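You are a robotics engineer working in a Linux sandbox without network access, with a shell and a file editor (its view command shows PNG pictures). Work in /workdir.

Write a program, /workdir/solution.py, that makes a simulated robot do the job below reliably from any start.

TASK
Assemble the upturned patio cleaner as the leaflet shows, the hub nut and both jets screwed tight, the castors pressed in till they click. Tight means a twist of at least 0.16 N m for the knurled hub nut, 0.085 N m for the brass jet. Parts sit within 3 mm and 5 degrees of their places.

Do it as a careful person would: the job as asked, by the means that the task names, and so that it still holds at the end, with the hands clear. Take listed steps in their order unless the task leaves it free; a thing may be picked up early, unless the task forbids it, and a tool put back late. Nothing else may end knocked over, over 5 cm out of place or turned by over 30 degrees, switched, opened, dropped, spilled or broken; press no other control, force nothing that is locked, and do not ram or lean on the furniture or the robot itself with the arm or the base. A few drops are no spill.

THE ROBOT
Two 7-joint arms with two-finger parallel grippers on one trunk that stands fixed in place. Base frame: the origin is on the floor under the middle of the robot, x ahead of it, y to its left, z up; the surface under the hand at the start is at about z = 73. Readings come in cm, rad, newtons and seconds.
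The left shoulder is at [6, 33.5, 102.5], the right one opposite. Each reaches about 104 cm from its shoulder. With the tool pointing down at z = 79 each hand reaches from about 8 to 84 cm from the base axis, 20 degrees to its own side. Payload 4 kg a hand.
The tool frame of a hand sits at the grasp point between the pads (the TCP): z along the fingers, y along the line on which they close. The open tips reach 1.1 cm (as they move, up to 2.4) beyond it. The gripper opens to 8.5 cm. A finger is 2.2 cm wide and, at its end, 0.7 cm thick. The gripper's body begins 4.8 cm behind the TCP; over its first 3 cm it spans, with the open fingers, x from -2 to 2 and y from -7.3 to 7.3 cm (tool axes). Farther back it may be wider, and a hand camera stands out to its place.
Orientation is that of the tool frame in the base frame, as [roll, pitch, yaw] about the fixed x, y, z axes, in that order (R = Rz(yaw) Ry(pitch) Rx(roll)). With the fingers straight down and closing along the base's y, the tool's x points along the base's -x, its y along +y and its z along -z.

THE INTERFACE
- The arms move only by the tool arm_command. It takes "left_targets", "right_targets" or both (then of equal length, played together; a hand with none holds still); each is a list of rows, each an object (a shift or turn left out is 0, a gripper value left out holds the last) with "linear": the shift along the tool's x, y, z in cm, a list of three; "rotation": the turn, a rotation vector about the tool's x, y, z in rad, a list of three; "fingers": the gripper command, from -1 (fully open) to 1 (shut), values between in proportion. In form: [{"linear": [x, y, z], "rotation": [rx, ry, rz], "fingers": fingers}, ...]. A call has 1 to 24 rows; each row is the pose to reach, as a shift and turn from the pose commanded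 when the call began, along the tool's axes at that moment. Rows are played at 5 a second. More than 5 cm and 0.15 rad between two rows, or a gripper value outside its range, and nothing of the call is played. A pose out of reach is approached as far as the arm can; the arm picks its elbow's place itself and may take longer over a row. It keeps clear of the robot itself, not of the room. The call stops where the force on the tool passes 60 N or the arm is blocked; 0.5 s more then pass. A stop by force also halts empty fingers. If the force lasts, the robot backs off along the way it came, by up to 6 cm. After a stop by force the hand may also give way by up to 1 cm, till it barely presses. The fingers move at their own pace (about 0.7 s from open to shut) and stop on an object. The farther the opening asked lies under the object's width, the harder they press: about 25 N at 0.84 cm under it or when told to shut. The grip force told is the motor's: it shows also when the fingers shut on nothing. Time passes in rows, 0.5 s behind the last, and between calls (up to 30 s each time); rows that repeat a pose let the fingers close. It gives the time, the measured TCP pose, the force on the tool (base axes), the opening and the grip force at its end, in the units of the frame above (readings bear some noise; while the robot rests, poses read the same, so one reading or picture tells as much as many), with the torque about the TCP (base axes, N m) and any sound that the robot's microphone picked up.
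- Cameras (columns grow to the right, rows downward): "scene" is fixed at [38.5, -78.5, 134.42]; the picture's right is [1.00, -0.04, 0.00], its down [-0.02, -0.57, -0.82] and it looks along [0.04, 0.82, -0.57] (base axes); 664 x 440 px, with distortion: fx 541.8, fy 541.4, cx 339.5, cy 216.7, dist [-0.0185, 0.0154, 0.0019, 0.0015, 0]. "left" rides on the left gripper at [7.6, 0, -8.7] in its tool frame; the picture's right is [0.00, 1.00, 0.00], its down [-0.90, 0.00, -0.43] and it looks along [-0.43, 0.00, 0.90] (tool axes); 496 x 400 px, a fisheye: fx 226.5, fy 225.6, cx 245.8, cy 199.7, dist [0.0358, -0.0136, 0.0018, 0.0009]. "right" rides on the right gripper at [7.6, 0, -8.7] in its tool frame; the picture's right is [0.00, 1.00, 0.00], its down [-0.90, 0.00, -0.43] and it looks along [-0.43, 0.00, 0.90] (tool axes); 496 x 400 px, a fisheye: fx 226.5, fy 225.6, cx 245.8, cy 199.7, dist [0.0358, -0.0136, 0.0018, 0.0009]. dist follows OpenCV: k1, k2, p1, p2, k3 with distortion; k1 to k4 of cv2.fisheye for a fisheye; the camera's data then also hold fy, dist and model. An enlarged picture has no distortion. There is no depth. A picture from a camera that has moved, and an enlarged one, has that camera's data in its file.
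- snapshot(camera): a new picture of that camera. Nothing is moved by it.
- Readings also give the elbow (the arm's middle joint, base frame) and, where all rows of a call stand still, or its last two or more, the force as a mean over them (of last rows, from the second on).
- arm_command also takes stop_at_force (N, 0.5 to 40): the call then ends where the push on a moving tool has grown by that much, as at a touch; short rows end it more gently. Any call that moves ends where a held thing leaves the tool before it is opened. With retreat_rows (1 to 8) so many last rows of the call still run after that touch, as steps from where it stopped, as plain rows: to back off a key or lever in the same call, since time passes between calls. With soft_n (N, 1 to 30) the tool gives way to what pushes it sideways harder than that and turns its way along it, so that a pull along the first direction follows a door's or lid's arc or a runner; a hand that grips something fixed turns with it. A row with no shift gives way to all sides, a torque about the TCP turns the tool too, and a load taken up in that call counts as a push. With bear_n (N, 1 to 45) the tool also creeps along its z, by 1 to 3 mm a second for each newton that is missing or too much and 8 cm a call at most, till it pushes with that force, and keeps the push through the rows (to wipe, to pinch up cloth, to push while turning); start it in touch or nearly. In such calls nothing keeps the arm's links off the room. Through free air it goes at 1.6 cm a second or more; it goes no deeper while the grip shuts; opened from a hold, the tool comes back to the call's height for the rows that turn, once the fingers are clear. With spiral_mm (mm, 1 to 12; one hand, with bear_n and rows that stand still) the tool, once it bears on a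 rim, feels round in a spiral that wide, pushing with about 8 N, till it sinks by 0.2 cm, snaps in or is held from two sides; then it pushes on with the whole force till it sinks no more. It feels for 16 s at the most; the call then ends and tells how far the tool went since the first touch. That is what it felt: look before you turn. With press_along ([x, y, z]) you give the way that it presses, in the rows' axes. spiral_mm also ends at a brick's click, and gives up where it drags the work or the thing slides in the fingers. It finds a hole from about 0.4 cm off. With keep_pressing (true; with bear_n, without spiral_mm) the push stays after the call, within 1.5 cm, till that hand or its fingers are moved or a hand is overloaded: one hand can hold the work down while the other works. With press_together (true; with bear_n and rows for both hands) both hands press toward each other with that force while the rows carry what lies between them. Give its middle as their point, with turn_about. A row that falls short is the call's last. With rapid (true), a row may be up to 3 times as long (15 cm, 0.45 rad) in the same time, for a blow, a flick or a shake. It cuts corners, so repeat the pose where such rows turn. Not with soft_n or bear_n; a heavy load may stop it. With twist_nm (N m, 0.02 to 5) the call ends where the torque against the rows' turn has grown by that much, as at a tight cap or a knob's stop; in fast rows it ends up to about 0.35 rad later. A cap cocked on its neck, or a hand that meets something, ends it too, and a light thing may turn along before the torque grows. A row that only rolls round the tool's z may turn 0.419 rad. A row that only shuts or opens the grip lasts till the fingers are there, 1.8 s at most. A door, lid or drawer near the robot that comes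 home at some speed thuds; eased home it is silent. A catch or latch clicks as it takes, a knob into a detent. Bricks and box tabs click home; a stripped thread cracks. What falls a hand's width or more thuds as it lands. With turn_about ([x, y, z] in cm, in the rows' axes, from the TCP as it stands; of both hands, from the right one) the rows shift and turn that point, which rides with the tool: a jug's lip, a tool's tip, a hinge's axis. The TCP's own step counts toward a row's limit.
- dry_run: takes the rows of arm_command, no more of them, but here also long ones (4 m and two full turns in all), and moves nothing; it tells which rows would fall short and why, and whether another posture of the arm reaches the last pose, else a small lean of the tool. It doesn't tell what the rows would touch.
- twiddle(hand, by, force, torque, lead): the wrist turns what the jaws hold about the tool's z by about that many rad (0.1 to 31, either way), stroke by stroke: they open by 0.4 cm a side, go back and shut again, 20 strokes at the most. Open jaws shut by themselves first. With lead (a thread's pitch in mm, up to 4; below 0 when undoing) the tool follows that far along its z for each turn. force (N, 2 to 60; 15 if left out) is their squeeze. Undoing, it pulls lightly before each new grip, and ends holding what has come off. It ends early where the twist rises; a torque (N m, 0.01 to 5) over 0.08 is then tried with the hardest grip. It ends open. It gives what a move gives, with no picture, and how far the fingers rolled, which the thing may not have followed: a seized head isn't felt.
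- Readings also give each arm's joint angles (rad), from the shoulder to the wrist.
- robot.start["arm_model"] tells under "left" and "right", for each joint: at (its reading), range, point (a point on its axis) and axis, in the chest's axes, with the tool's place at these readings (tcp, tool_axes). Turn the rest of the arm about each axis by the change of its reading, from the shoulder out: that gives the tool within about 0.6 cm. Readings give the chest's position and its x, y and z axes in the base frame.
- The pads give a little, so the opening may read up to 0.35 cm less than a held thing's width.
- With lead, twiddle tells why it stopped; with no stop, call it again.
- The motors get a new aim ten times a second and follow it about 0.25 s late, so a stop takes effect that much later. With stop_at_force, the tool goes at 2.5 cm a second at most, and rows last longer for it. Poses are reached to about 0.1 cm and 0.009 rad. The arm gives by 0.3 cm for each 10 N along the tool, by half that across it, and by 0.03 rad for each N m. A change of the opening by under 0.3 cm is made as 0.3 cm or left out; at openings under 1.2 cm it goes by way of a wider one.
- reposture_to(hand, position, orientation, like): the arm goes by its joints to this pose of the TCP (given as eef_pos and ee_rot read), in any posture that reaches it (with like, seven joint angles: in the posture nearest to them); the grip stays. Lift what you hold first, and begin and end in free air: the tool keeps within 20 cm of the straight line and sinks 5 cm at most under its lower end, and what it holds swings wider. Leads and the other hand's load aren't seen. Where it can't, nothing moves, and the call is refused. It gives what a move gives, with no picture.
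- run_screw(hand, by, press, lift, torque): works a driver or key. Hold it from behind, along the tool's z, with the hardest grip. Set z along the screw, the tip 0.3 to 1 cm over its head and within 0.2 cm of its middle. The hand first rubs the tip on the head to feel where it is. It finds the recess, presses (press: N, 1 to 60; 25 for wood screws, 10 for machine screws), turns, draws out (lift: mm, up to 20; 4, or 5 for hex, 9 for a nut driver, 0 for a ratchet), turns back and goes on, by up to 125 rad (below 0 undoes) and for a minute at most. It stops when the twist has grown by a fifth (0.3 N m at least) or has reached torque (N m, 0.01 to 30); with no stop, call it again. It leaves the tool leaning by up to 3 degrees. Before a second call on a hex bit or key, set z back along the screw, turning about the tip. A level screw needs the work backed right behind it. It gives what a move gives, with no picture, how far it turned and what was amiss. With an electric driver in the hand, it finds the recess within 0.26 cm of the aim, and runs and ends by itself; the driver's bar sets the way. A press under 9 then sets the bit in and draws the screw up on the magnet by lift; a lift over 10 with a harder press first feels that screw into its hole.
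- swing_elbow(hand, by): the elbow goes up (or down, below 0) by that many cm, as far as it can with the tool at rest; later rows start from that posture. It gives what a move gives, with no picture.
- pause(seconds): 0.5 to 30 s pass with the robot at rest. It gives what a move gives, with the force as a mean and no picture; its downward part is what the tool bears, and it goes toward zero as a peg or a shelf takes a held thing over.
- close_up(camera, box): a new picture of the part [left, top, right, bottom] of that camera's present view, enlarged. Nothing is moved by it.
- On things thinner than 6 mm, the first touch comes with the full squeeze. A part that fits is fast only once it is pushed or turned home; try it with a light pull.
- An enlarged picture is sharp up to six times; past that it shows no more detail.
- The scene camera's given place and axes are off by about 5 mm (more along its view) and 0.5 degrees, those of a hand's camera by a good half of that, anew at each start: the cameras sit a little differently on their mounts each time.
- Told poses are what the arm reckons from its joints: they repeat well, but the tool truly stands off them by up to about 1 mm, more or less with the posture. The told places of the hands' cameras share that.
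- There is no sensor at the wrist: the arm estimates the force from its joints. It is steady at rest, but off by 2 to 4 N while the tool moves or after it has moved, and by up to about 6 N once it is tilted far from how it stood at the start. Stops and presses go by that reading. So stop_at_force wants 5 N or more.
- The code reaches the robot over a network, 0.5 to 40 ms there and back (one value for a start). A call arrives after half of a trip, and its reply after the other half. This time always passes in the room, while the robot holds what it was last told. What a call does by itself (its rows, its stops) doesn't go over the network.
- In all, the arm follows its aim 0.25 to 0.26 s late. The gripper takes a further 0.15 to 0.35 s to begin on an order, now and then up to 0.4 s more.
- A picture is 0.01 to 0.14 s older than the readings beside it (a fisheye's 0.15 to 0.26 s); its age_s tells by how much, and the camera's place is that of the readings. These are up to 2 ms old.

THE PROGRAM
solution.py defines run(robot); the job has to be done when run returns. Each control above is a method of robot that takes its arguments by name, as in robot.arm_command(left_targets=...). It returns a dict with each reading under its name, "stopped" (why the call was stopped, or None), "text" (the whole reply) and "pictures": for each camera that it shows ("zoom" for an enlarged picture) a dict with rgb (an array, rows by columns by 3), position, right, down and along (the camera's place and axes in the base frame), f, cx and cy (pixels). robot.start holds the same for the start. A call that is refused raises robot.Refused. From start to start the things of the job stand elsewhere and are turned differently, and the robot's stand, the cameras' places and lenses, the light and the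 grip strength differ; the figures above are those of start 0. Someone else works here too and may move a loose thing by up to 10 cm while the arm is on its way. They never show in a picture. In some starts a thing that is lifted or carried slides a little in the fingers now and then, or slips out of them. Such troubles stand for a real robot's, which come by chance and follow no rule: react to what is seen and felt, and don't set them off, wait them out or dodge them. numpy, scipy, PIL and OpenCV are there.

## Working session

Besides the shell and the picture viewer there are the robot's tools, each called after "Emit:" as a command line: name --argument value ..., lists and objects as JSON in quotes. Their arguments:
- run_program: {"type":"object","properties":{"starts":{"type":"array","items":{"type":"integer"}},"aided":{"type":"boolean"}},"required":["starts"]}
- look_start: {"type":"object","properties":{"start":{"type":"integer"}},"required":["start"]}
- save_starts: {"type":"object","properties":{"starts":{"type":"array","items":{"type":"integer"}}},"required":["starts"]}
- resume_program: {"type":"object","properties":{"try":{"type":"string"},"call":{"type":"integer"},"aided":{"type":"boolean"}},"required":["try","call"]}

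Start 0 reads:
clock: 0.0
left_eef_pos: [50.7, 19.61, 99.0]
left_ee_rot: [-3.141, -0.002, -3.141]
left_wrist_force: [0.0, 0.0, 0.0]
left_torque: [0.0, 0.0, 0.0]
left_finger_gap: 8.53
left_gripper_force: 0.0
left_joint angles: [-0.052, 0.478, -0.529, 1.491, 0.248, 1.241, 2.634]
left_elbow: [25.0, 34.6, 139.99]
right_eef_pos: [49.61, -22.32, 102.05]
right_ee_rot: [3.14, 0.002, -3.14]
right_wrist_force: [0.0, 0.0, 0.0]
right_torque: [0.0, 0.0, 0.0]
right_finger_gap: 8.53
right_gripper_force: 0.0
right_joint angles: [-0.391, 0.552, -1.035, 1.478, 0.476, 1.381, 2.475]
right_elbow: [25.6, -42.0, 138.6]
chest position: [0.0, 0.01, 102.48]
chest axes: [[1.0, 0.0, 0.0], [0.0, 1.0, 0.0], [0.0, 0.0, 1.0]]
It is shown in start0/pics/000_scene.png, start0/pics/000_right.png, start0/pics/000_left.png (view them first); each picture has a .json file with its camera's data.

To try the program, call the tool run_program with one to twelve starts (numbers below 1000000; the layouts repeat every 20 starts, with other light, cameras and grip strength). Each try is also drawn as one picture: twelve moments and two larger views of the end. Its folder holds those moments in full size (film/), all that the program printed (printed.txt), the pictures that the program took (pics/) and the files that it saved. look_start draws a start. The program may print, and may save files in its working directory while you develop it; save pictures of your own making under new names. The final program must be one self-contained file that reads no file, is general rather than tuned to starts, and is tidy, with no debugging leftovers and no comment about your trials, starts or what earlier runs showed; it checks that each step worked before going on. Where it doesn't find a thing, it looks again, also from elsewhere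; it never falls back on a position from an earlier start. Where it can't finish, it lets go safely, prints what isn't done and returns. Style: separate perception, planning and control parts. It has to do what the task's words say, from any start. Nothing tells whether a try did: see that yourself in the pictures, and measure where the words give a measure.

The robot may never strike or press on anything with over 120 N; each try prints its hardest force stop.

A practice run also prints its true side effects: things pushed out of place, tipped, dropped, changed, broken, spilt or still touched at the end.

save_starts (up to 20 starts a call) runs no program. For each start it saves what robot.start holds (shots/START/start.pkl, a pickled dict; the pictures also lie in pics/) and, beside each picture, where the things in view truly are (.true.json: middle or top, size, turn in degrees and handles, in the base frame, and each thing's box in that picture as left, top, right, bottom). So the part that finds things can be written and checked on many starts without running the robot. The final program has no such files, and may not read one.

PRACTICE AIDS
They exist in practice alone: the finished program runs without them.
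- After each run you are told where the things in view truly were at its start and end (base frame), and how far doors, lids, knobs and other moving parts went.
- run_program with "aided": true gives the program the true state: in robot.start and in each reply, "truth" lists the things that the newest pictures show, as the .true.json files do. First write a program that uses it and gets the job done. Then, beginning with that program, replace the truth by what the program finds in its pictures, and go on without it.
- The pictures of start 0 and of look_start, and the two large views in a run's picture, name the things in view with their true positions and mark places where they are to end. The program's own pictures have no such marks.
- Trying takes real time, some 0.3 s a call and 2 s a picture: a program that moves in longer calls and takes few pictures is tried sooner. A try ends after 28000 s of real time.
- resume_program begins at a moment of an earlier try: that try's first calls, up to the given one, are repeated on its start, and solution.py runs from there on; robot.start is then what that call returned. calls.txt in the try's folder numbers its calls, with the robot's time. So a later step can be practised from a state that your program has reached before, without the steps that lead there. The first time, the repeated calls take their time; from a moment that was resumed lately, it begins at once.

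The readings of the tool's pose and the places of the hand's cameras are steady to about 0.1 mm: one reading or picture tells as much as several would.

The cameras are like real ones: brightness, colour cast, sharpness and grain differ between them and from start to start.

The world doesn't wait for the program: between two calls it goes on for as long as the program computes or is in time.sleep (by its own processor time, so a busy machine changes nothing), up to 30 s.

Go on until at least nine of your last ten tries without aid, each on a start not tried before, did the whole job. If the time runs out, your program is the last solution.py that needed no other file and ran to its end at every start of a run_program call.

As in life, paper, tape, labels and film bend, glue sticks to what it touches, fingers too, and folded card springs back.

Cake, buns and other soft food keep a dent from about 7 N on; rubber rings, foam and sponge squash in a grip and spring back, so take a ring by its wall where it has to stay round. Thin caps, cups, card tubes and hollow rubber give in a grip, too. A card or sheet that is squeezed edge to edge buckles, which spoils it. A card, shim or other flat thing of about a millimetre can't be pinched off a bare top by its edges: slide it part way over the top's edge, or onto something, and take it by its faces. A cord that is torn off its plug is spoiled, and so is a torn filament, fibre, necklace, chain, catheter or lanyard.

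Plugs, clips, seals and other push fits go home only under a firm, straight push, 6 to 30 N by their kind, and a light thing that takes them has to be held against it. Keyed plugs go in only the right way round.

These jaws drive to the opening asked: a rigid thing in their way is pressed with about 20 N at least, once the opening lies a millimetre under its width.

```bash
cd /workdir; ls -laR . | head -60; cat start0/pics/*.json; nproc; free -g
```

```text
.:
total 16
drwxr-xr-x  4 agent agent 4096 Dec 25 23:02 .
drwxr-xr-x 22 root  root  4096 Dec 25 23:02 ..
drwxr-xr-x  2 agent agent 4096 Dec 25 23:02 pics
drwxr-xr-x  3 agent agent 4096 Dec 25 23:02 start0

./pics:
total 8
drwxr-xr-x 2 agent agent 4096 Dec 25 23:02 .
drwxr-xr-x 4 agent agent 4096 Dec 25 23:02 ..

./start0:
total 12
drwxr-xr-x 3 agent agent 4096 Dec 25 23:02 .
drwxr-xr-x 4 agent agent 4096 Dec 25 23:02 ..
drwxr-xr-x 2 agent agent 4096 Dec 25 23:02 pics

./start0/pics:
total 1004
drwxr-xr-x 2 agent agent   4096 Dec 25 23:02 .
drwxr-xr-x 3 agent agent   4096 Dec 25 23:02 ..
-rw-r--r-- 1 agent agent    267 Jan  1  1970 000_left.json
-rw-r--r-- 1 agent agent 307627 Jan  1  1970 000_left.png
-rw-r--r-- 1 agent agent    270 Jan  1  1970 000_right.json
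-rw-r--r-- 1 agent agent 283130 Jan  1  1970 000_right.png
-rw-r--r-- 1 agent agent    273 Jan  1  1970 000_scene.json
-rw-r--r-- 1 agent agent 407692 Jan  1  1970 000_scene.png
{"position": [43.06, 19.58, 107.64], "right": [-0.0008, 1.0, -0.0], "down": [0.9027, 0.0006, 0.4303], "along": [0.4303, 0.0003, -0.9027], "f": 226.5, "cx": 245.8, "cy": 199.7, "fy": 225.6, "dist": [0.0358, -0.0136, 0.0018, 0.0009], "model": "fisheye", "age_s": 0.207}{"position": [41.96, -22.39, 110.71], "right": [-0.0017, 1.0, 0.0023], "down": [0.9017, 0.0005, 0.4325], "along": [0.4325, 0.0028, -0.9016], "f": 226.5, "cx": 245.8, "cy": 199.7, "fy": 225.6, "dist": [0.0358, -0.0136, 0.0018, 0.0009], "model": "fisheye", "age_s": 0.189}{"position": [38.5, -78.5, 134.42], "right": [0.9991, -0.0435, 0.0], "down": [-0.0246, -0.5657, -0.8242], "along": [0.0359, 0.8234, -0.5663], "f": 541.8, "cx": 339.5, "cy": 216.7, "fy": 541.4, "dist": [-0.0185, 0.0154, 0.0019, 0.0015, 0], "model": "radial", "age_s": 0.053}2
               total        used        free      shared  buff/cache   available
Mem:               3           0           3           0           0           3
Swap:              0           0           0
```

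View /workdir/start0/pics/000_scene.png

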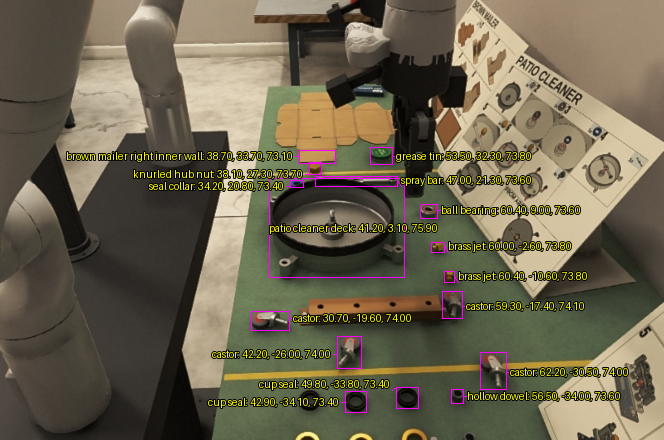

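View /workdir/start0/pics/000_right.png

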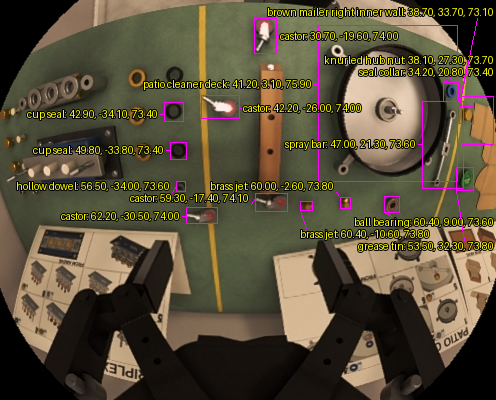

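View /workdir/start0/pics/000_left.png

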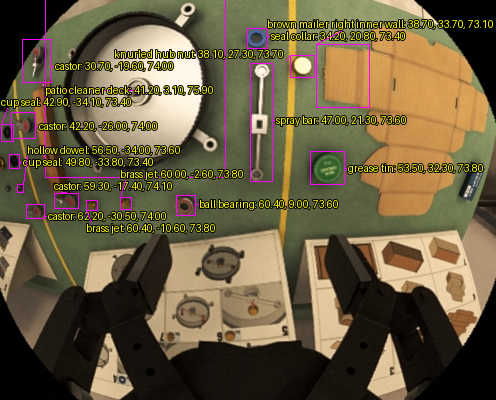

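Emit:
save_starts --starts '[0,1,2,3,4,5,6,7,8,9,10,11,12,13,14,15,16,17,18,19]'

```text
shots/0: start.pkl, pics/000_scene.true.json, pics/000_right.true.json, pics/000_left.true.json
shots/1: start.pkl, pics/000_scene.true.json, pics/000_right.true.json, pics/000_left.true.json
shots/2: start.pkl, pics/000_scene.true.json, pics/000_right.true.json, pics/000_left.true.json
shots/3: start.pkl, pics/000_scene.true.json, pics/000_right.true.json, pics/000_left.true.json
shots/4: start.pkl, pics/000_scene.true.json, pics/000_right.true.json, pics/000_left.true.json
shots/5: start.pkl, pics/000_scene.true.json, pics/000_right.true.json, pics/000_left.true.json
shots/6: start.pkl, pics/000_scene.true.json, pics/000_right.true.json, pics/000_left.true.json
shots/7: start.pkl, pics/000_scene.true.json, pics/000_right.true.json, pics/000_left.true.json
shots/8: start.pkl, pics/000_scene.true.json, pics/000_right.true.json, pics/000_left.true.json
shots/9: start.pkl, pics/000_scene.true.json, pics/000_right.true.json, pics/000_left.true.json
shots/10: start.pkl, pics/000_scene.true.json, pics/000_right.true.json, pics/000_left.true.json
shots/11: start.pkl, pics/000_scene.true.json, pics/000_right.true.json, pics/000_left.true.json
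shots/12: start.pkl, pics/000_scene.true.json, pics/000_right.true.json, pics/000_left.true.json
shots/13: start.pkl, pics/000_scene.true.json, pics/000_right.true.json, pics/000_left.true.json
shots/14: start.pkl, pics/000_scene.true.json, pics/000_right.true.json, pics/000_left.true.json
shots/15: start.pkl, pics/000_scene.true.json, pics/000_right.true.json, pics/000_left.true.json
shots/16: start.pkl, pics/000_scene.true.json, pics/000_right.true.json, pics/000_left.true.json
shots/17: start.pkl, pics/000_scene.true.json, pics/000_right.true.json, pics/000_left.true.json
shots/18: start.pkl, pics/000_scene.true.json, pics/000_right.true.json, pics/000_left.true.json
shots/19: start.pkl, pics/000_scene.true.json, pics/000_right.true.json, pics/000_left.true.json
```

```bash
cd /workdir; ls -R shots | head -40; cat shots/0/pics/*scene*.true.json; python3 -c "
import pickle
d=pickle.load(open('shots/0/start.pkl','rb'))
for k,v in d.items():
    if k!='pictures': print(k, v)
for k,v in d['pictures'].items(): print(k,{a:(b if a!='rgb' else b.shape) for a,b in v.items()})
"; python3 -V; pip list 2>/dev/null
```

```text
shots:
0
1
10
11
12
13
14
15
16
17
18
19
2
3
4
5
6
7
8
9

shots/0:
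pics
start.pkl

shots/0/pics:
000_left.json
000_left.png
000_left.true.json
000_right.json
000_right.png
000_right.true.json
000_scene.json
000_scene.png
000_scene.true.json

shots/1:
pics
start.pkl
{"time_s": 0.0, "things": [{"name": "patio cleaner deck", "centre": [41.2, 3.1, 75.9], "size": [22.5, 22.5, 5.8], "yaw": 98.0, "tilt": 0, "foot_top_z": [73.0, 78.8], "box": [269, 178, 404, 277]}, {"name": "ball bearing", "centre": [60.4, 9.0, 73.6], "size": [3.2, 3.2, 1.3], "yaw": 40.0, "tilt": 0, "foot_top_z": [73.0, 74.3], "box": [420, 204, 437, 218]}, {"name": "seal collar", "centre": [34.2, 20.8, 73.4], "size": [2.8, 2.8, 0.8], "yaw": 63.0, "tilt": 0, "foot_top_z": [73.0, 73.8], "box": [290, 180, 303, 187]}, {"name": "spray bar", "centre": [47.0, 21.3, 73.6], "size": [17.6, 2.4, 1.2], "yaw": -2.0, "tilt": 0, "foot_top_z": [73.0, 74.2], "box": [315, 176, 397, 186]}, {"name": "knurled hub nut", "centre": [38.1, 27.3, 73.7], "size": [2.8, 2.8, 1.5], "yaw": -142.0, "tilt": 0, "foot_top_z": [73.0, 74.5], "box": [309, 162, 321, 174]}, {"name": "castor", "centre": [30.7, -19.6, 74.0], "size": [3.4, 2.2, 5.8], "yaw": -117.0, "tilt": 92, "foot_top_z": [72.6, 75.4], "box": [251, 311, 289, 330]}, {"name": "castor", "centre": [62.2, -30.5, 74.0], "size": [3.4, 2.2, 5.8], "yaw": 167.0, "tilt": 92, "foot_top_z": [72.6, 75.4], "box": [480, 352, 506, 389]}, {"name": "castor", "centre": [59.3, -17.4, 74.1], "size": [3.4, 2.2, 5.8], "yaw": 159.0, "tilt": 95, "foot_top_z": [72.7, 75.4], "box": [442, 291, 462, 318]}, {"name": "castor", "centre": [42.2, -26.0, 74.0], "size": [3.4, 2.2, 5.8], "yaw": 144.0, "tilt": 92, "foot_top_z": [72.6, 75.4], "box": [337, 336, 361, 368]}, {"name": "brass jet", "centre": [60.4, -10.6, 73.8], "size": [1.8, 1.6, 2.0], "yaw": 171.0, "tilt": 90, "foot_top_z": [73.0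, 74.6], "box": [444, 271, 454, 282]}, {"name": "brass jet", "centre": [60.0, -2.6, 73.8], "size": [1.8, 1.6, 2.0], "yaw": 112.0, "tilt": 90, "foot_top_z": [73.0, 74.6], "box": [431, 242, 444, 252]}, {"name": "grease tin", "centre": [53.5, 32.3, 73.8], "size": [5.0, 5.0, 1.7], "yaw": -75.0, "tilt": 0, "foot_top_z": [73.0, 74.7], "box": [370, 147, 392, 164]}, {"name": "cup seal", "centre": [49.8, -33.8, 73.4], "size": [2.8, 2.8, 0.8], "yaw": -90.0, "tilt": 0, "foot_top_z": [73.0, 73.8], "box": [396, 387, 418, 408]}, {"name": "hollow dowel", "centre": [56.5, -34.0, 73.6], "size": [1.5, 1.5, 1.2], "yaw": -90.0, "tilt": 0, "foot_top_z": [73.0, 74.2], "box": [451, 389, 463, 403]}, {"name": "cup seal", "centre": [42.9, -34.1, 73.4], "size": [2.8, 2.8, 0.8], "yaw": -90.0, "tilt": 0, "foot_top_z": [73.0, 73.8], "box": [345, 391, 366, 412]}, {"name": "brown mailer right inner wall", "centre": [38.7, 33.7, 73.1], "handles": [[38.7, 31.7, 73.1]], "moves": "turns", "axis": [-1.0, 0.0, 0.0], "pivot": [38.7, 36.4, 73.1], "now": -0.0, "shut_open": [90.0, 0.0], "box": [299, 150, 335, 163]}]}stopped None
text clock: 0.0
left_eef_pos: [50.7, 19.61, 99.0]
left_ee_rot: [-3.141, -0.002, -3.141]
left_wrist_force: [0.0, 0.0, 0.0]
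left_torque: [0.0, 0.0, 0.0]
left_finger_gap: 8.53
left_gripper_force: 0.0
left_joint angles: [-0.052, 0.478, -0.529, 1.491, 0.248, 1.241, 2.634]
left_elbow: [25.0, 34.6, 139.99]
right_eef_pos: [49.61, -22.32, 102.05]
right_ee_rot: [3.14, 0.002, -3.14]
right_wrist_force: [0.0, 0.0, 0.0]
right_torque: [0.0, 0.0, 0.0]
right_finger_gap: 8.53
right_gripper_force: 0.0
right_joint angles: [-0.391, 0.552, -1.035, 1.478, 0.476, 1.381, 2.475]
right_elbow: [25.6, -42.0, 138.6]
chest position: [0.0, 0.01, 102.48]
chest axes: [[1.0, 0.0, 0.0], [0.0, 1.0, 0.0], [0.0, 0.0, 1.0]]
clock 0.0
left_eef_pos [50.7, 19.61, 99.0]
left_ee_rot [-3.141, -0.002, -3.141]
left_wrist_force [0.0, 0.0, 0.0]
left_torque [0.0, 0.0, 0.0]
left_finger_gap 8.53
left_gripper_force 0.0
left_joint angles [-0.052, 0.478, -0.529, 1.491, 0.248, 1.241, 2.634]
left_elbow [25.0, 34.6, 139.99]
right_eef_pos [49.61, -22.32, 102.05]
right_ee_rot [3.14, 0.002, -3.14]
right_wrist_force [0.0, 0.0, 0.0]
right_torque [0.0, 0.0, 0.0]
right_finger_gap 8.53
right_gripper_force 0.0
right_joint angles [-0.391, 0.552, -1.035, 1.478, 0.476, 1.381, 2.475]
right_elbow [25.6, -42.0, 138.6]
chest position [0.0, 0.01, 102.48]
chest axes [[1.0, 0.0, 0.0], [0.0, 1.0, 0.0], [0.0, 0.0, 1.0]]
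arm_model {'left': {'at': [-0.05323, 0.47822, -0.52918, 1.48999, 0.24749, 1.24145, 2.63353], 'range': [[-3.05433, 3.05433], [-2.19911, 2.19911], [-3.05433, 3.05433], [0.03491, 2.53073], [-3.05433, 3.05433], [-2.04204, 2.04204], [-3.05433, 3.05433]], 'point': [[6.0, 33.0, -12.84], [5.97, 33.54, 0.0], [15.6, 34.69, 18.68], [25.01, 34.64, 37.51], [41.99, 24.49, 30.9], [50.74, 19.6, 27.46], [50.71, 19.59, 10.72]], 'axis': [[0.0, 0.0, -1.0], [-0.0532, 0.9986, 0.0], [0.4595, 0.0245, 0.8879], [0.4017, 0.8858, -0.2323], [0.8267, -0.4599, -0.3242], [0.486, 0.874, -0.0005], [-0.0009, 0.0, -1.0]], 'slides': [False, False, False, False, False, False, False], 'tcp': [50.7, 19.58, -3.49], 'tool_axes': [[-1.0, -0.0007, 0.0009], [-0.0007, 1.0, 0.0], [-0.0009, 0.0, -1.0]]}, 'right': {'at': [-0.39095, 0.55205, -1.0355, 1.4776, 0.47647, 1.37986, 2.4754], 'range': [[-3.05433, 3.05433], [-2.19911, 2.19911], [-3.05433, 3.05433], [0.03491, 2.53073], [-3.05433, 3.05433], [-2.04204, 2.04204], [-3.05433, 3.05433]], 'point': [[6.0, -33.0, -12.84], [5.8, -33.5, 0.0], [15.75, -38.29, 17.91], [25.64, -42.01, 36.11], [41.41, -28.85, 32.5], [49.57, -22.4, 30.52], [49.59, -22.35, 13.77]], 'axis': [[0.0, 0.0, 1.0], [0.381, 0.9246, 0.0], [-0.4848, 0.1998, -0.8515], [-0.4828, 0.7507, 0.451], [-0.7712, -0.6084, 0.1871], [-0.6193, 0.7852, 0.0005], [-0.0019, -0.0021, 1.0]], 'slides': [False, False, False, False, False, False, False], 'tcp': [49.62, -22.32, -0.43], 'tool_axes': [[-1.0, -0.0016, -0.0019], [-0.0016, 1.0, 0.0021], [0.0019, 0.0021, -1.0]]}}
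scene {'position': array([ 38.5 , -78.5 , 134.42]), 'right': array([ 0.9991, -0.0435,  0.    ]), 'down': array([-0.0246, -0.5657, -0.8242]), 'along': array([ 0.0359,  0.8234, -0.5663]), 'f': 541.8, 'cx': 339.5, 'cy': 216.7, 'fy': 541.4, 'dist': array([-0.0185,  0.0154,  0.0019,  0.0015,  0.    ]), 'model': 'radial', 'age_s': 0.053, 'rgb': (440, 664, 3)}
right {'position': array([ 41.96, -22.39, 110.71]), 'right': array([-0.0017,  1.    ,  0.0023]), 'down': array([9.017e-01, 5.000e-04, 4.325e-01]), 'along': array([ 0.4325,  0.0028, -0.9016]), 'f': 226.5, 'cx': 245.8, 'cy': 199.7, 'fy': 225.6, 'dist': array([ 0.0358, -0.0136,  0.0018,  0.0009]), 'model': 'fisheye', 'age_s': 0.189, 'rgb': (400, 496, 3)}
left {'position': array([ 43.06,  19.58, 107.64]), 'right': array([-8.e-04,  1.e+00, -0.e+00]), 'down': array([9.027e-01, 6.000e-04, 4.303e-01]), 'along': array([ 4.303e-01,  3.000e-04, -9.027e-01]), 'f': 226.5, 'cx': 245.8, 'cy': 199.7, 'fy': 225.6, 'dist': array([ 0.0358, -0.0136,  0.0018,  0.0009]), 'model': 'fisheye', 'age_s': 0.207, 'rgb': (400, 496, 3)}
Python 3.13.15
```

```bash
cd /workdir; cat > solution.py <<'E'
from PIL import Image
def run(robot):
    for i,b in enumerate([[440,40,660,300],[480,50,640,170],[460,120,620,240],[450,190,600,300],[260,160,420,290],[240,270,520,400],[410,190,480,320],[280,150,400,200]]):
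        r=robot.close_up(camera="scene",box=b)
        print(r['text'],{k:{a:(b if a!='rgb' else b.shape) for a,b in v.items()} for k,v in r['pictures'].items()})
    for b in [[230,10,330,90],[220,50,310,190],[40,0,240,180],[70,230,300,380]]:
        r=robot.close_up(camera="left",box=b)
    for b in [[170,0,310,130],[240,170,410,230]]:
        r=robot.close_up(camera="right",box=b)
    print(r['text'],{k:{a:(b if a!='rgb' else b.shape) for a,b in v.items()} for k,v in r['pictures'].items()})
    print(dir(robot))
E
python3 -c "
from PIL import Image
W=Image.new('RGB',(664*3,440*4))
for i in range(12):
    W.paste(Image.open(f'shots/{i}/pics/000_scene.png'),((i%3)*664,(i//3)*440))
W.save('/tmp/m.png')
"; python3 -c "import cv2,scipy,numpy;print(cv2.__version__,scipy.__version__,numpy.__version__)"; python3 -c "import torch"; python3 -c "import sklearn"; python3 -c "import matplotlib"; which gcc g++
```

```text
4.12.0 1.16.1 2.3.5Traceback (most recent call last):
  File "<string>", line 1, in <module>
    import torch
ModuleNotFoundError: No module named 'torch'
Traceback (most recent call last):
  File "<string>", line 1, in <module>
    import sklearn
ModuleNotFoundError: No module named 'sklearn'
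Traceback (most recent call last):
  File "<string>", line 1, in <module>
    import matplotlib
ModuleNotFoundError: No module named 'matplotlib'
which: no gcc in (/usr/local/sbin:/usr/local/bin:/usr/sbin:/usr/bin:/sbin:/bin)
which: no g++ in (/usr/local/sbin:/usr/local/bin:/usr/sbin:/usr/bin:/sbin:/bin)
```

Emit:
run_program --starts '[0]'

```text
start 0: the program ran to its end; ended at 1 s after 14 calls; force stops 0; side effects: none; picture: runs/002_start0/film.png
truly, at the start (base frame, cm): patio cleaner deck middle [41.2, 3.1, 75.9], turned 98.0 degrees; ball bearing middle [60.4, 9.0, 73.6], turned 40.0 degrees; seal collar middle [34.2, 20.8, 73.4], turned 63.0 degrees; spray bar middle [47.0, 21.3, 73.6], turned -2.0 degrees; knurled hub nut middle [38.1, 27.3, 73.7], turned -142.0 degrees; castor middle [30.7, -19.6, 74.0], turned -117.0 degrees; castor middle [62.2, -30.5, 74.0], turned 167.0 degrees; castor middle [59.3, -17.4, 74.1], turned 159.0 degrees; castor middle [42.2, -26.0, 74.0], turned 144.0 degrees; brass jet middle [60.4, -10.6, 73.8], turned 171.0 degrees; brass jet middle [60.0, -2.6, 73.8], turned 112.0 degrees; grease tin middle [53.5, 32.3, 73.8], turned -75.0 degrees; cup seal middle [49.8, -33.8, 73.4], turned -90.0 degrees; hollow dowel middle [56.5, -34.0, 73.6], turned -90.0 degrees; cup seal middle [42.9, -34.1, 73.4], turned -90.0 degrees; brown mailer right inner wall middle [38.7, 33.7, 73.1], turned to -0.0 degrees (shut 90.0, open 0.0)
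truly, at the end (base frame, cm): patio cleaner deck middle [41.2, 3.1, 75.9], turned 98.0 degrees; ball bearing middle [60.4, 9.0, 73.6], turned 40.0 degrees; seal collar middle [34.2, 20.8, 73.4], turned 63.0 degrees; spray bar middle [47.0, 21.3, 73.6], turned -2.0 degrees; knurled hub nut middle [38.1, 27.3, 73.7], turned -142.0 degrees; castor middle [30.7, -19.6, 74.0], turned -117.0 degrees; castor middle [62.2, -30.5, 74.0], turned 167.0 degrees; castor middle [59.3, -17.4, 74.1], turned 159.0 degrees; castor middle [42.2, -26.0, 74.0], turned 144.0 degrees; brass jet middle [60.4, -10.6, 73.8], turned 171.0 degrees; brass jet middle [60.0, -2.6, 73.8], turned 112.0 degrees; grease tin middle [53.5, 32.3, 73.8], turned -75.0 degrees; cup seal middle [49.8, -33.8, 73.4], turned -90.0 degrees; hollow dowel middle [56.5, -34.0, 73.6], turned -90.0 degrees; cup seal middle [42.9, -34.1, 73.4], turned -90.0 degrees; brown mailer right inner wall middle [38.7, 33.7, 73.1], turned to -0.0 degrees (shut 90.0, open 0.0)
truly, parts that move: brown mailer right inner wall turns from 90 (shut) to 0 (open) degrees: -0 at the start, -0 to -0 on the way, -0 at the end
': array([-0.0246, -0.5657, -0.8242]), 'along': array([ 0.0359,  0.8234, -0.5663]), 'f': 1977.6, 'cx': -401.1, 'cy': 355.4, 'age_s': 0.036, 'rgb': (441, 664, 3)}}
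3.99 times; it has an f, cx and cy of its own {'zoom': {'position': array([ 38.5 , -78.5 , 134.42]), 'right': array([ 0.9991, -0.0435,  0.    ]), 'down': array([-0.0246, -0.5657, -0.8242]), 'along': array([ 0.0359,  0.8234, -0.5663]), 'f': 2164.0, 'cx': -409.8, 'cy': 107.9, 'age_s': 0.043, 'rgb': (441, 664, 3)}}
3.38 times; it has an f, cx and cy of its own {'zoom': {'position': array([ 38.5 , -78.5 , 134.42]), 'right': array([ 0.9991, -0.0435,  0.    ]), 'down': array([-0.0246, -0.5657, -0.8242]), 'along': array([ 0.0359,  0.8234, -0.5663]), 'f': 1832.4, 'cx': 330.5, 'cy': 192.3, 'age_s': 0.05, 'rgb': (441, 664, 3)}}
2.37 times; it has an f, cx and cy of its own {'zoom': {'position': array([ 38.5 , -78.5 , 134.42]), 'right': array([ 0.9991, -0.0435,  0.    ]), 'down': array([-0.0246, -0.5657, -0.8242]), 'along': array([ 0.0359,  0.8234, -0.5663]), 'f': 1283.4, 'cx': 236.4, 'cy': -60.3, 'age_s': 0.033, 'rgb': (441, 664, 3)}}
3.39 times; it has an f, cx and cy of its own {'zoom': {'position': array([ 38.5 , -78.5 , 134.42]), 'right': array([ 0.9991, -0.0435,  0.    ]), 'down': array([-0.0246, -0.5657, -0.8242]), 'along': array([ 0.0359,  0.8234, -0.5663]), 'f': 1834.7, 'cx': -25.4, 'cy': 90.6, 'age_s': 0.05, 'rgb': (441, 664, 3)}}
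5.52 times; it has an f, cx and cy of its own {'zoom': {'position': array([ 38.5 , -78.5 , 134.42]), 'right': array([ 0.9991, -0.0435,  0.    ]), 'down': array([-0.0246, -0.5657, -0.8242]), 'along': array([ 0.0359,  0.8234, -0.5663]), 'f': 2993.1, 'cx': 329.3, 'cy': 451.1, 'age_s': 0.024, 'rgb': (441, 664, 3)}}
2.44 times; it has an f, cx and cy of its own {'zoom': {'position': array([ 41.96, -22.39, 110.71]), 'right': array([-0.0016,  1.    ,  0.0023]), 'down': array([9.016e-01, 4.000e-04, 4.326e-01]), 'along': array([ 0.4326,  0.0028, -0.9015]), 'f': 551.7, 'cx': 14.0, 'cy': 246.9, 'age_s': 0.184, 'rgb': (496, 496, 3)}}
['Refused', '__class__', '__delattr__', '__dict__', '__dir__', '__doc__', '__eq__', '__firstlineno__', '__format__', '__ge__', '__getattr__', '__getattribute__', '__getstate__', '__gt__', '__hash__', '__init__', '__init_subclass__', '__le__', '__lt__', '__module__', '__ne__', '__new__', '__reduce__', '__reduce_ex__', '__repr__', '__setattr__', '__sizeof__', '__static_attributes__', '__str__', '__subclasshook__', '__weakref__', '_answer', '_n', 'start']
```

View /tmp/m.png

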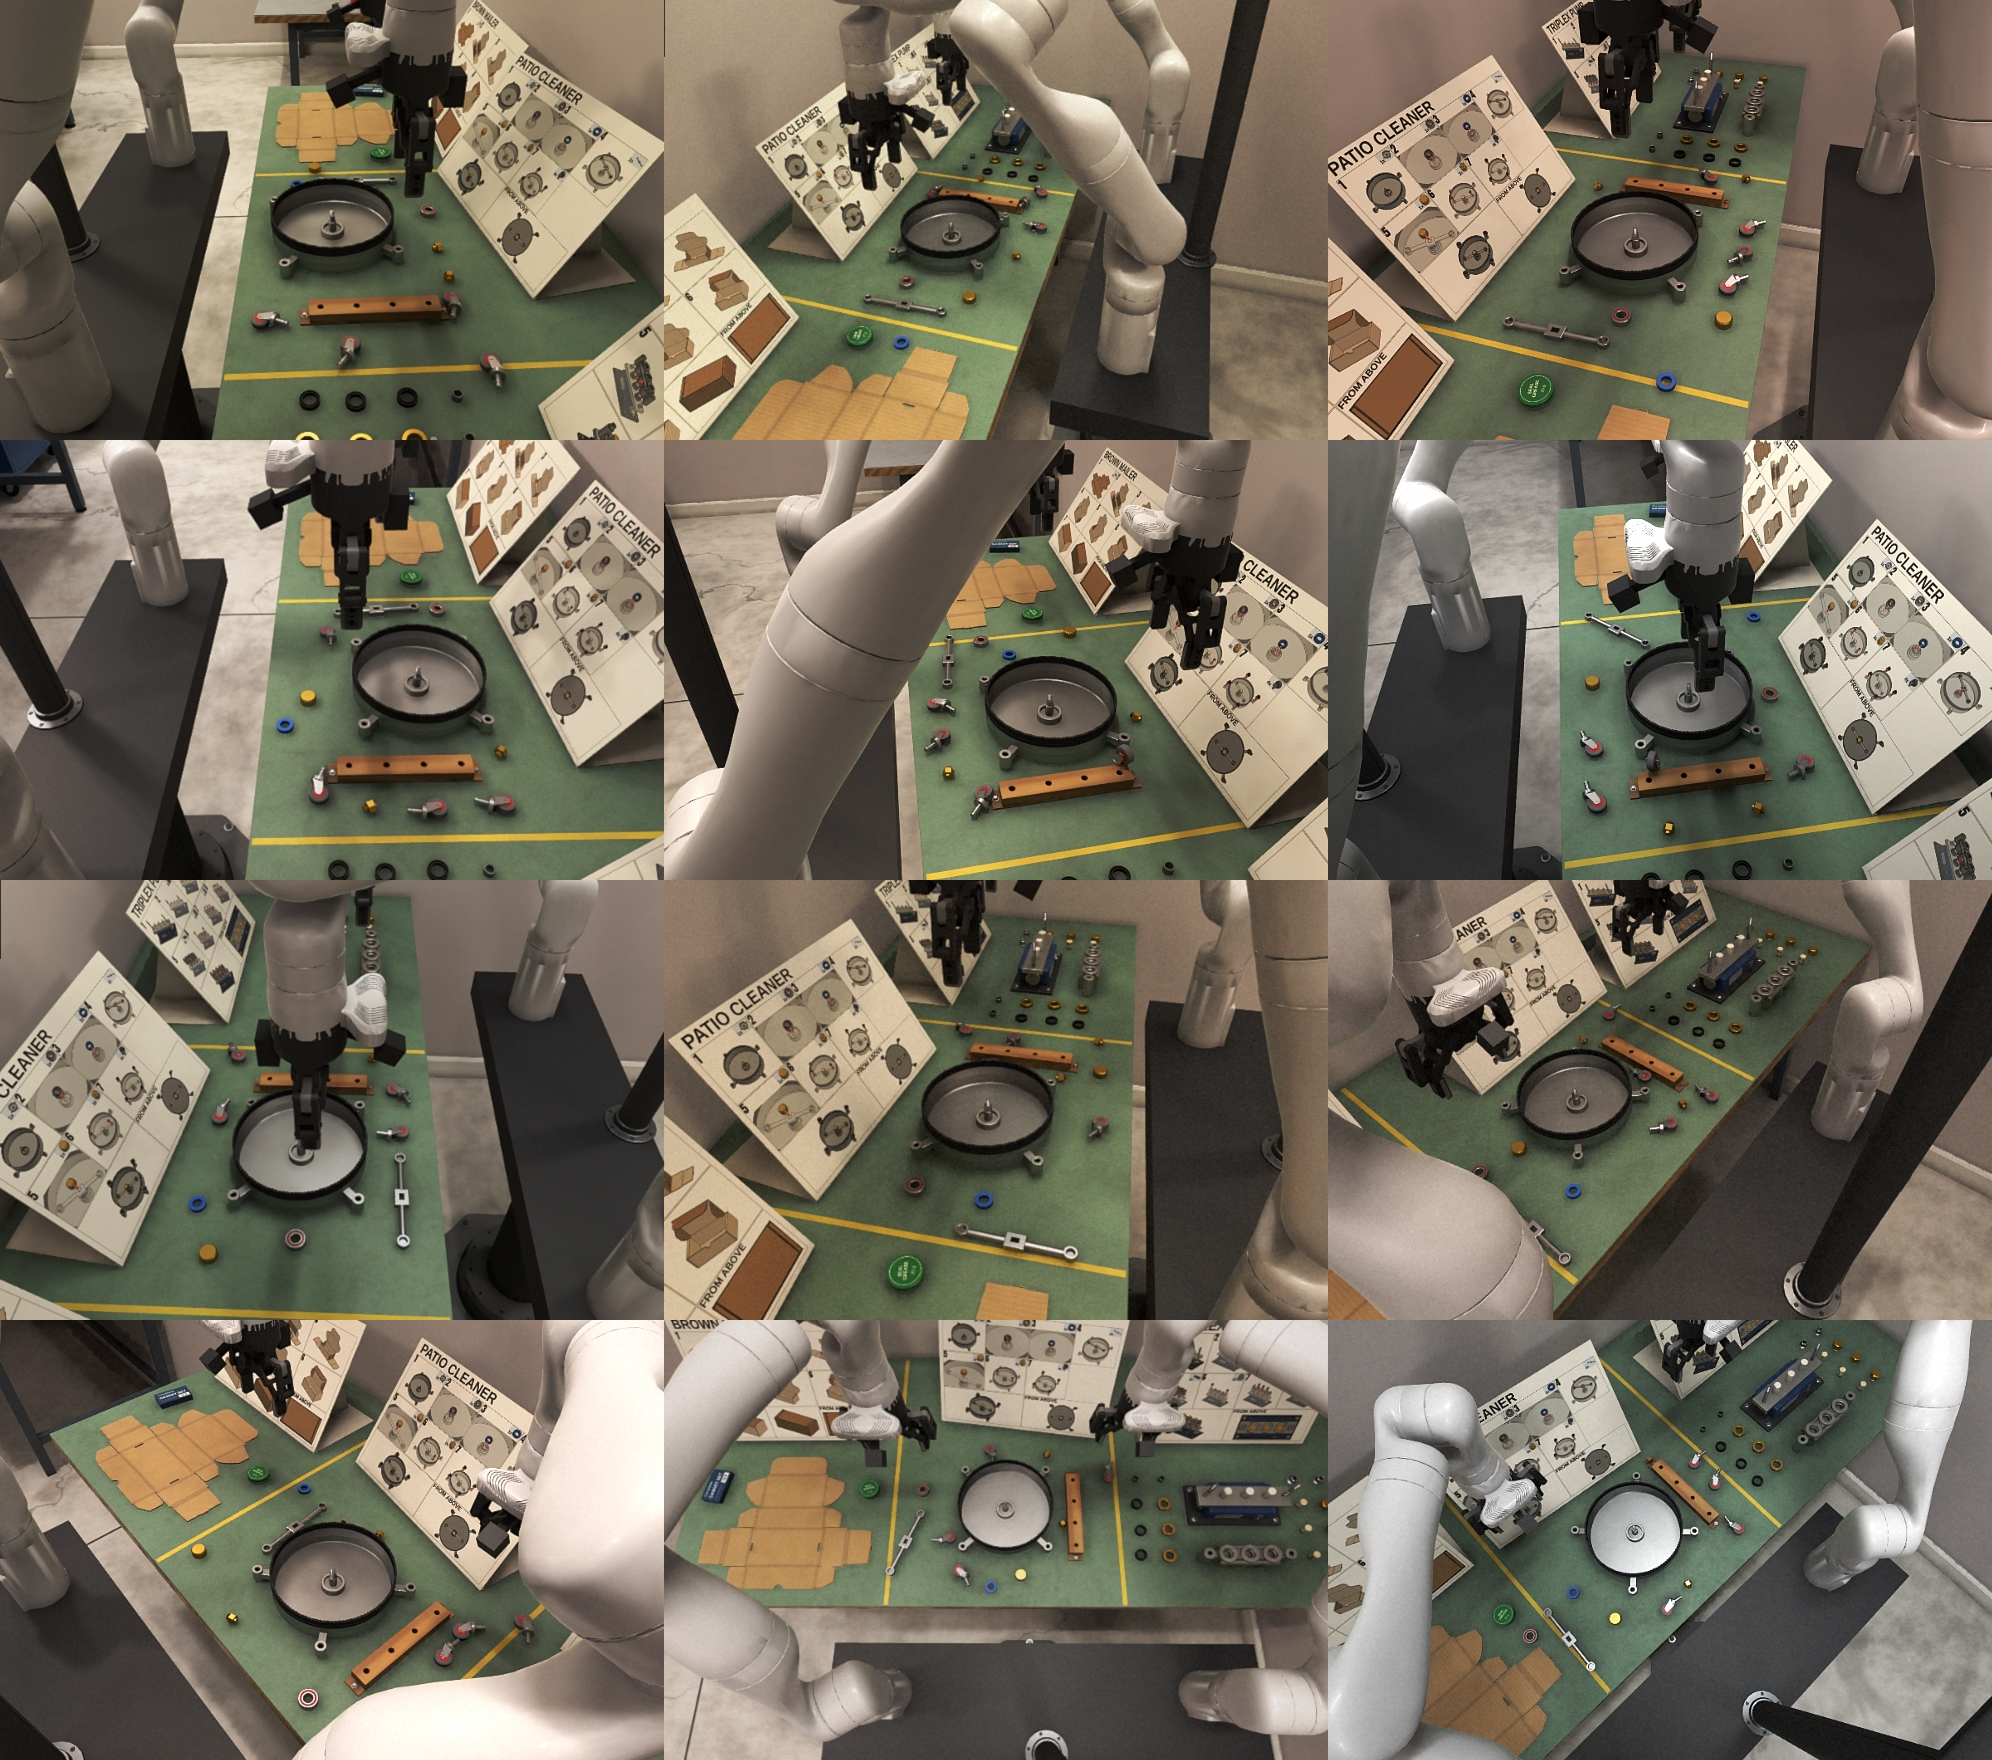

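```bash
cd /workdir; ls runs/002_start0 runs/002_start0/pics; cat runs/002_start0/calls.txt; mkdir -p tools; cat > tools/mont.py <<'E'
import sys
from PIL import Image, ImageDraw
def mont(files,cols,out,scale=1.0):
    ims=[Image.open(f).convert('RGB') for f in files]
    ims=[i.resize((int(i.width*scale),int(i.height*scale)),Image.LANCZOS) for i in ims]
    w=max(i.width for i in ims);h=max(i.height for i in ims)
    rows=(len(ims)+cols-1)//cols
    W=Image.new('RGB',(w*cols,h*rows))
    d=ImageDraw.Draw(W)
    for k,i in enumerate(ims):
        W.paste(i,((k%cols)*w,(k//cols)*h)); d.text(((k%cols)*w+3,(k//cols)*h+3),'/'.join(files[k].split('/')[-3::2]),fill=(255,255,0))
    W.save(out)
if __name__=='__main__':
    mont(sys.argv[4:],int(sys.argv[2]),sys.argv[1],float(sys.argv[3]))
E
python3 tools/mont.py /tmp/m.png 2 1 $(ls runs/002_start0/pics/*zoom*.png | head -8); python3 tools/mont.py /tmp/m2.png 3 1 $(ls runs/002_start0/pics/*zoom*.png | tail -6)
```

```text
runs/002_start0:
calls.txt
film
film.png
pics
printed.txt
solution.py

runs/002_start0/pics:
000_left.json
000_left.png
000_right.json
000_right.png
000_scene.json
000_scene.png
001_zoom.json
001_zoom.png
002_zoom.json
002_zoom.png
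003_zoom.json
003_zoom.png
004_zoom.json
004_zoom.png
005_zoom.json
005_zoom.png
006_zoom.json
006_zoom.png
007_zoom.json
007_zoom.png
008_zoom.json
008_zoom.png
009_zoom.json
009_zoom.png
010_zoom.json
010_zoom.png
011_zoom.json
011_zoom.png
012_zoom.json
012_zoom.png
013_zoom.json
013_zoom.png
014_zoom.json
014_zoom.png
1 0.0 s close_up
2 0.1 s close_up
3 0.1 s close_up
4 0.2 s close_up
5 0.2 s close_up
6 0.3 s close_up
7 0.3 s close_up
8 0.4 s close_up
9 0.4 s close_up
10 0.5 s close_up
11 0.5 s close_up
12 0.6 s close_up
13 0.6 s close_up
14 0.7 s close_up
```

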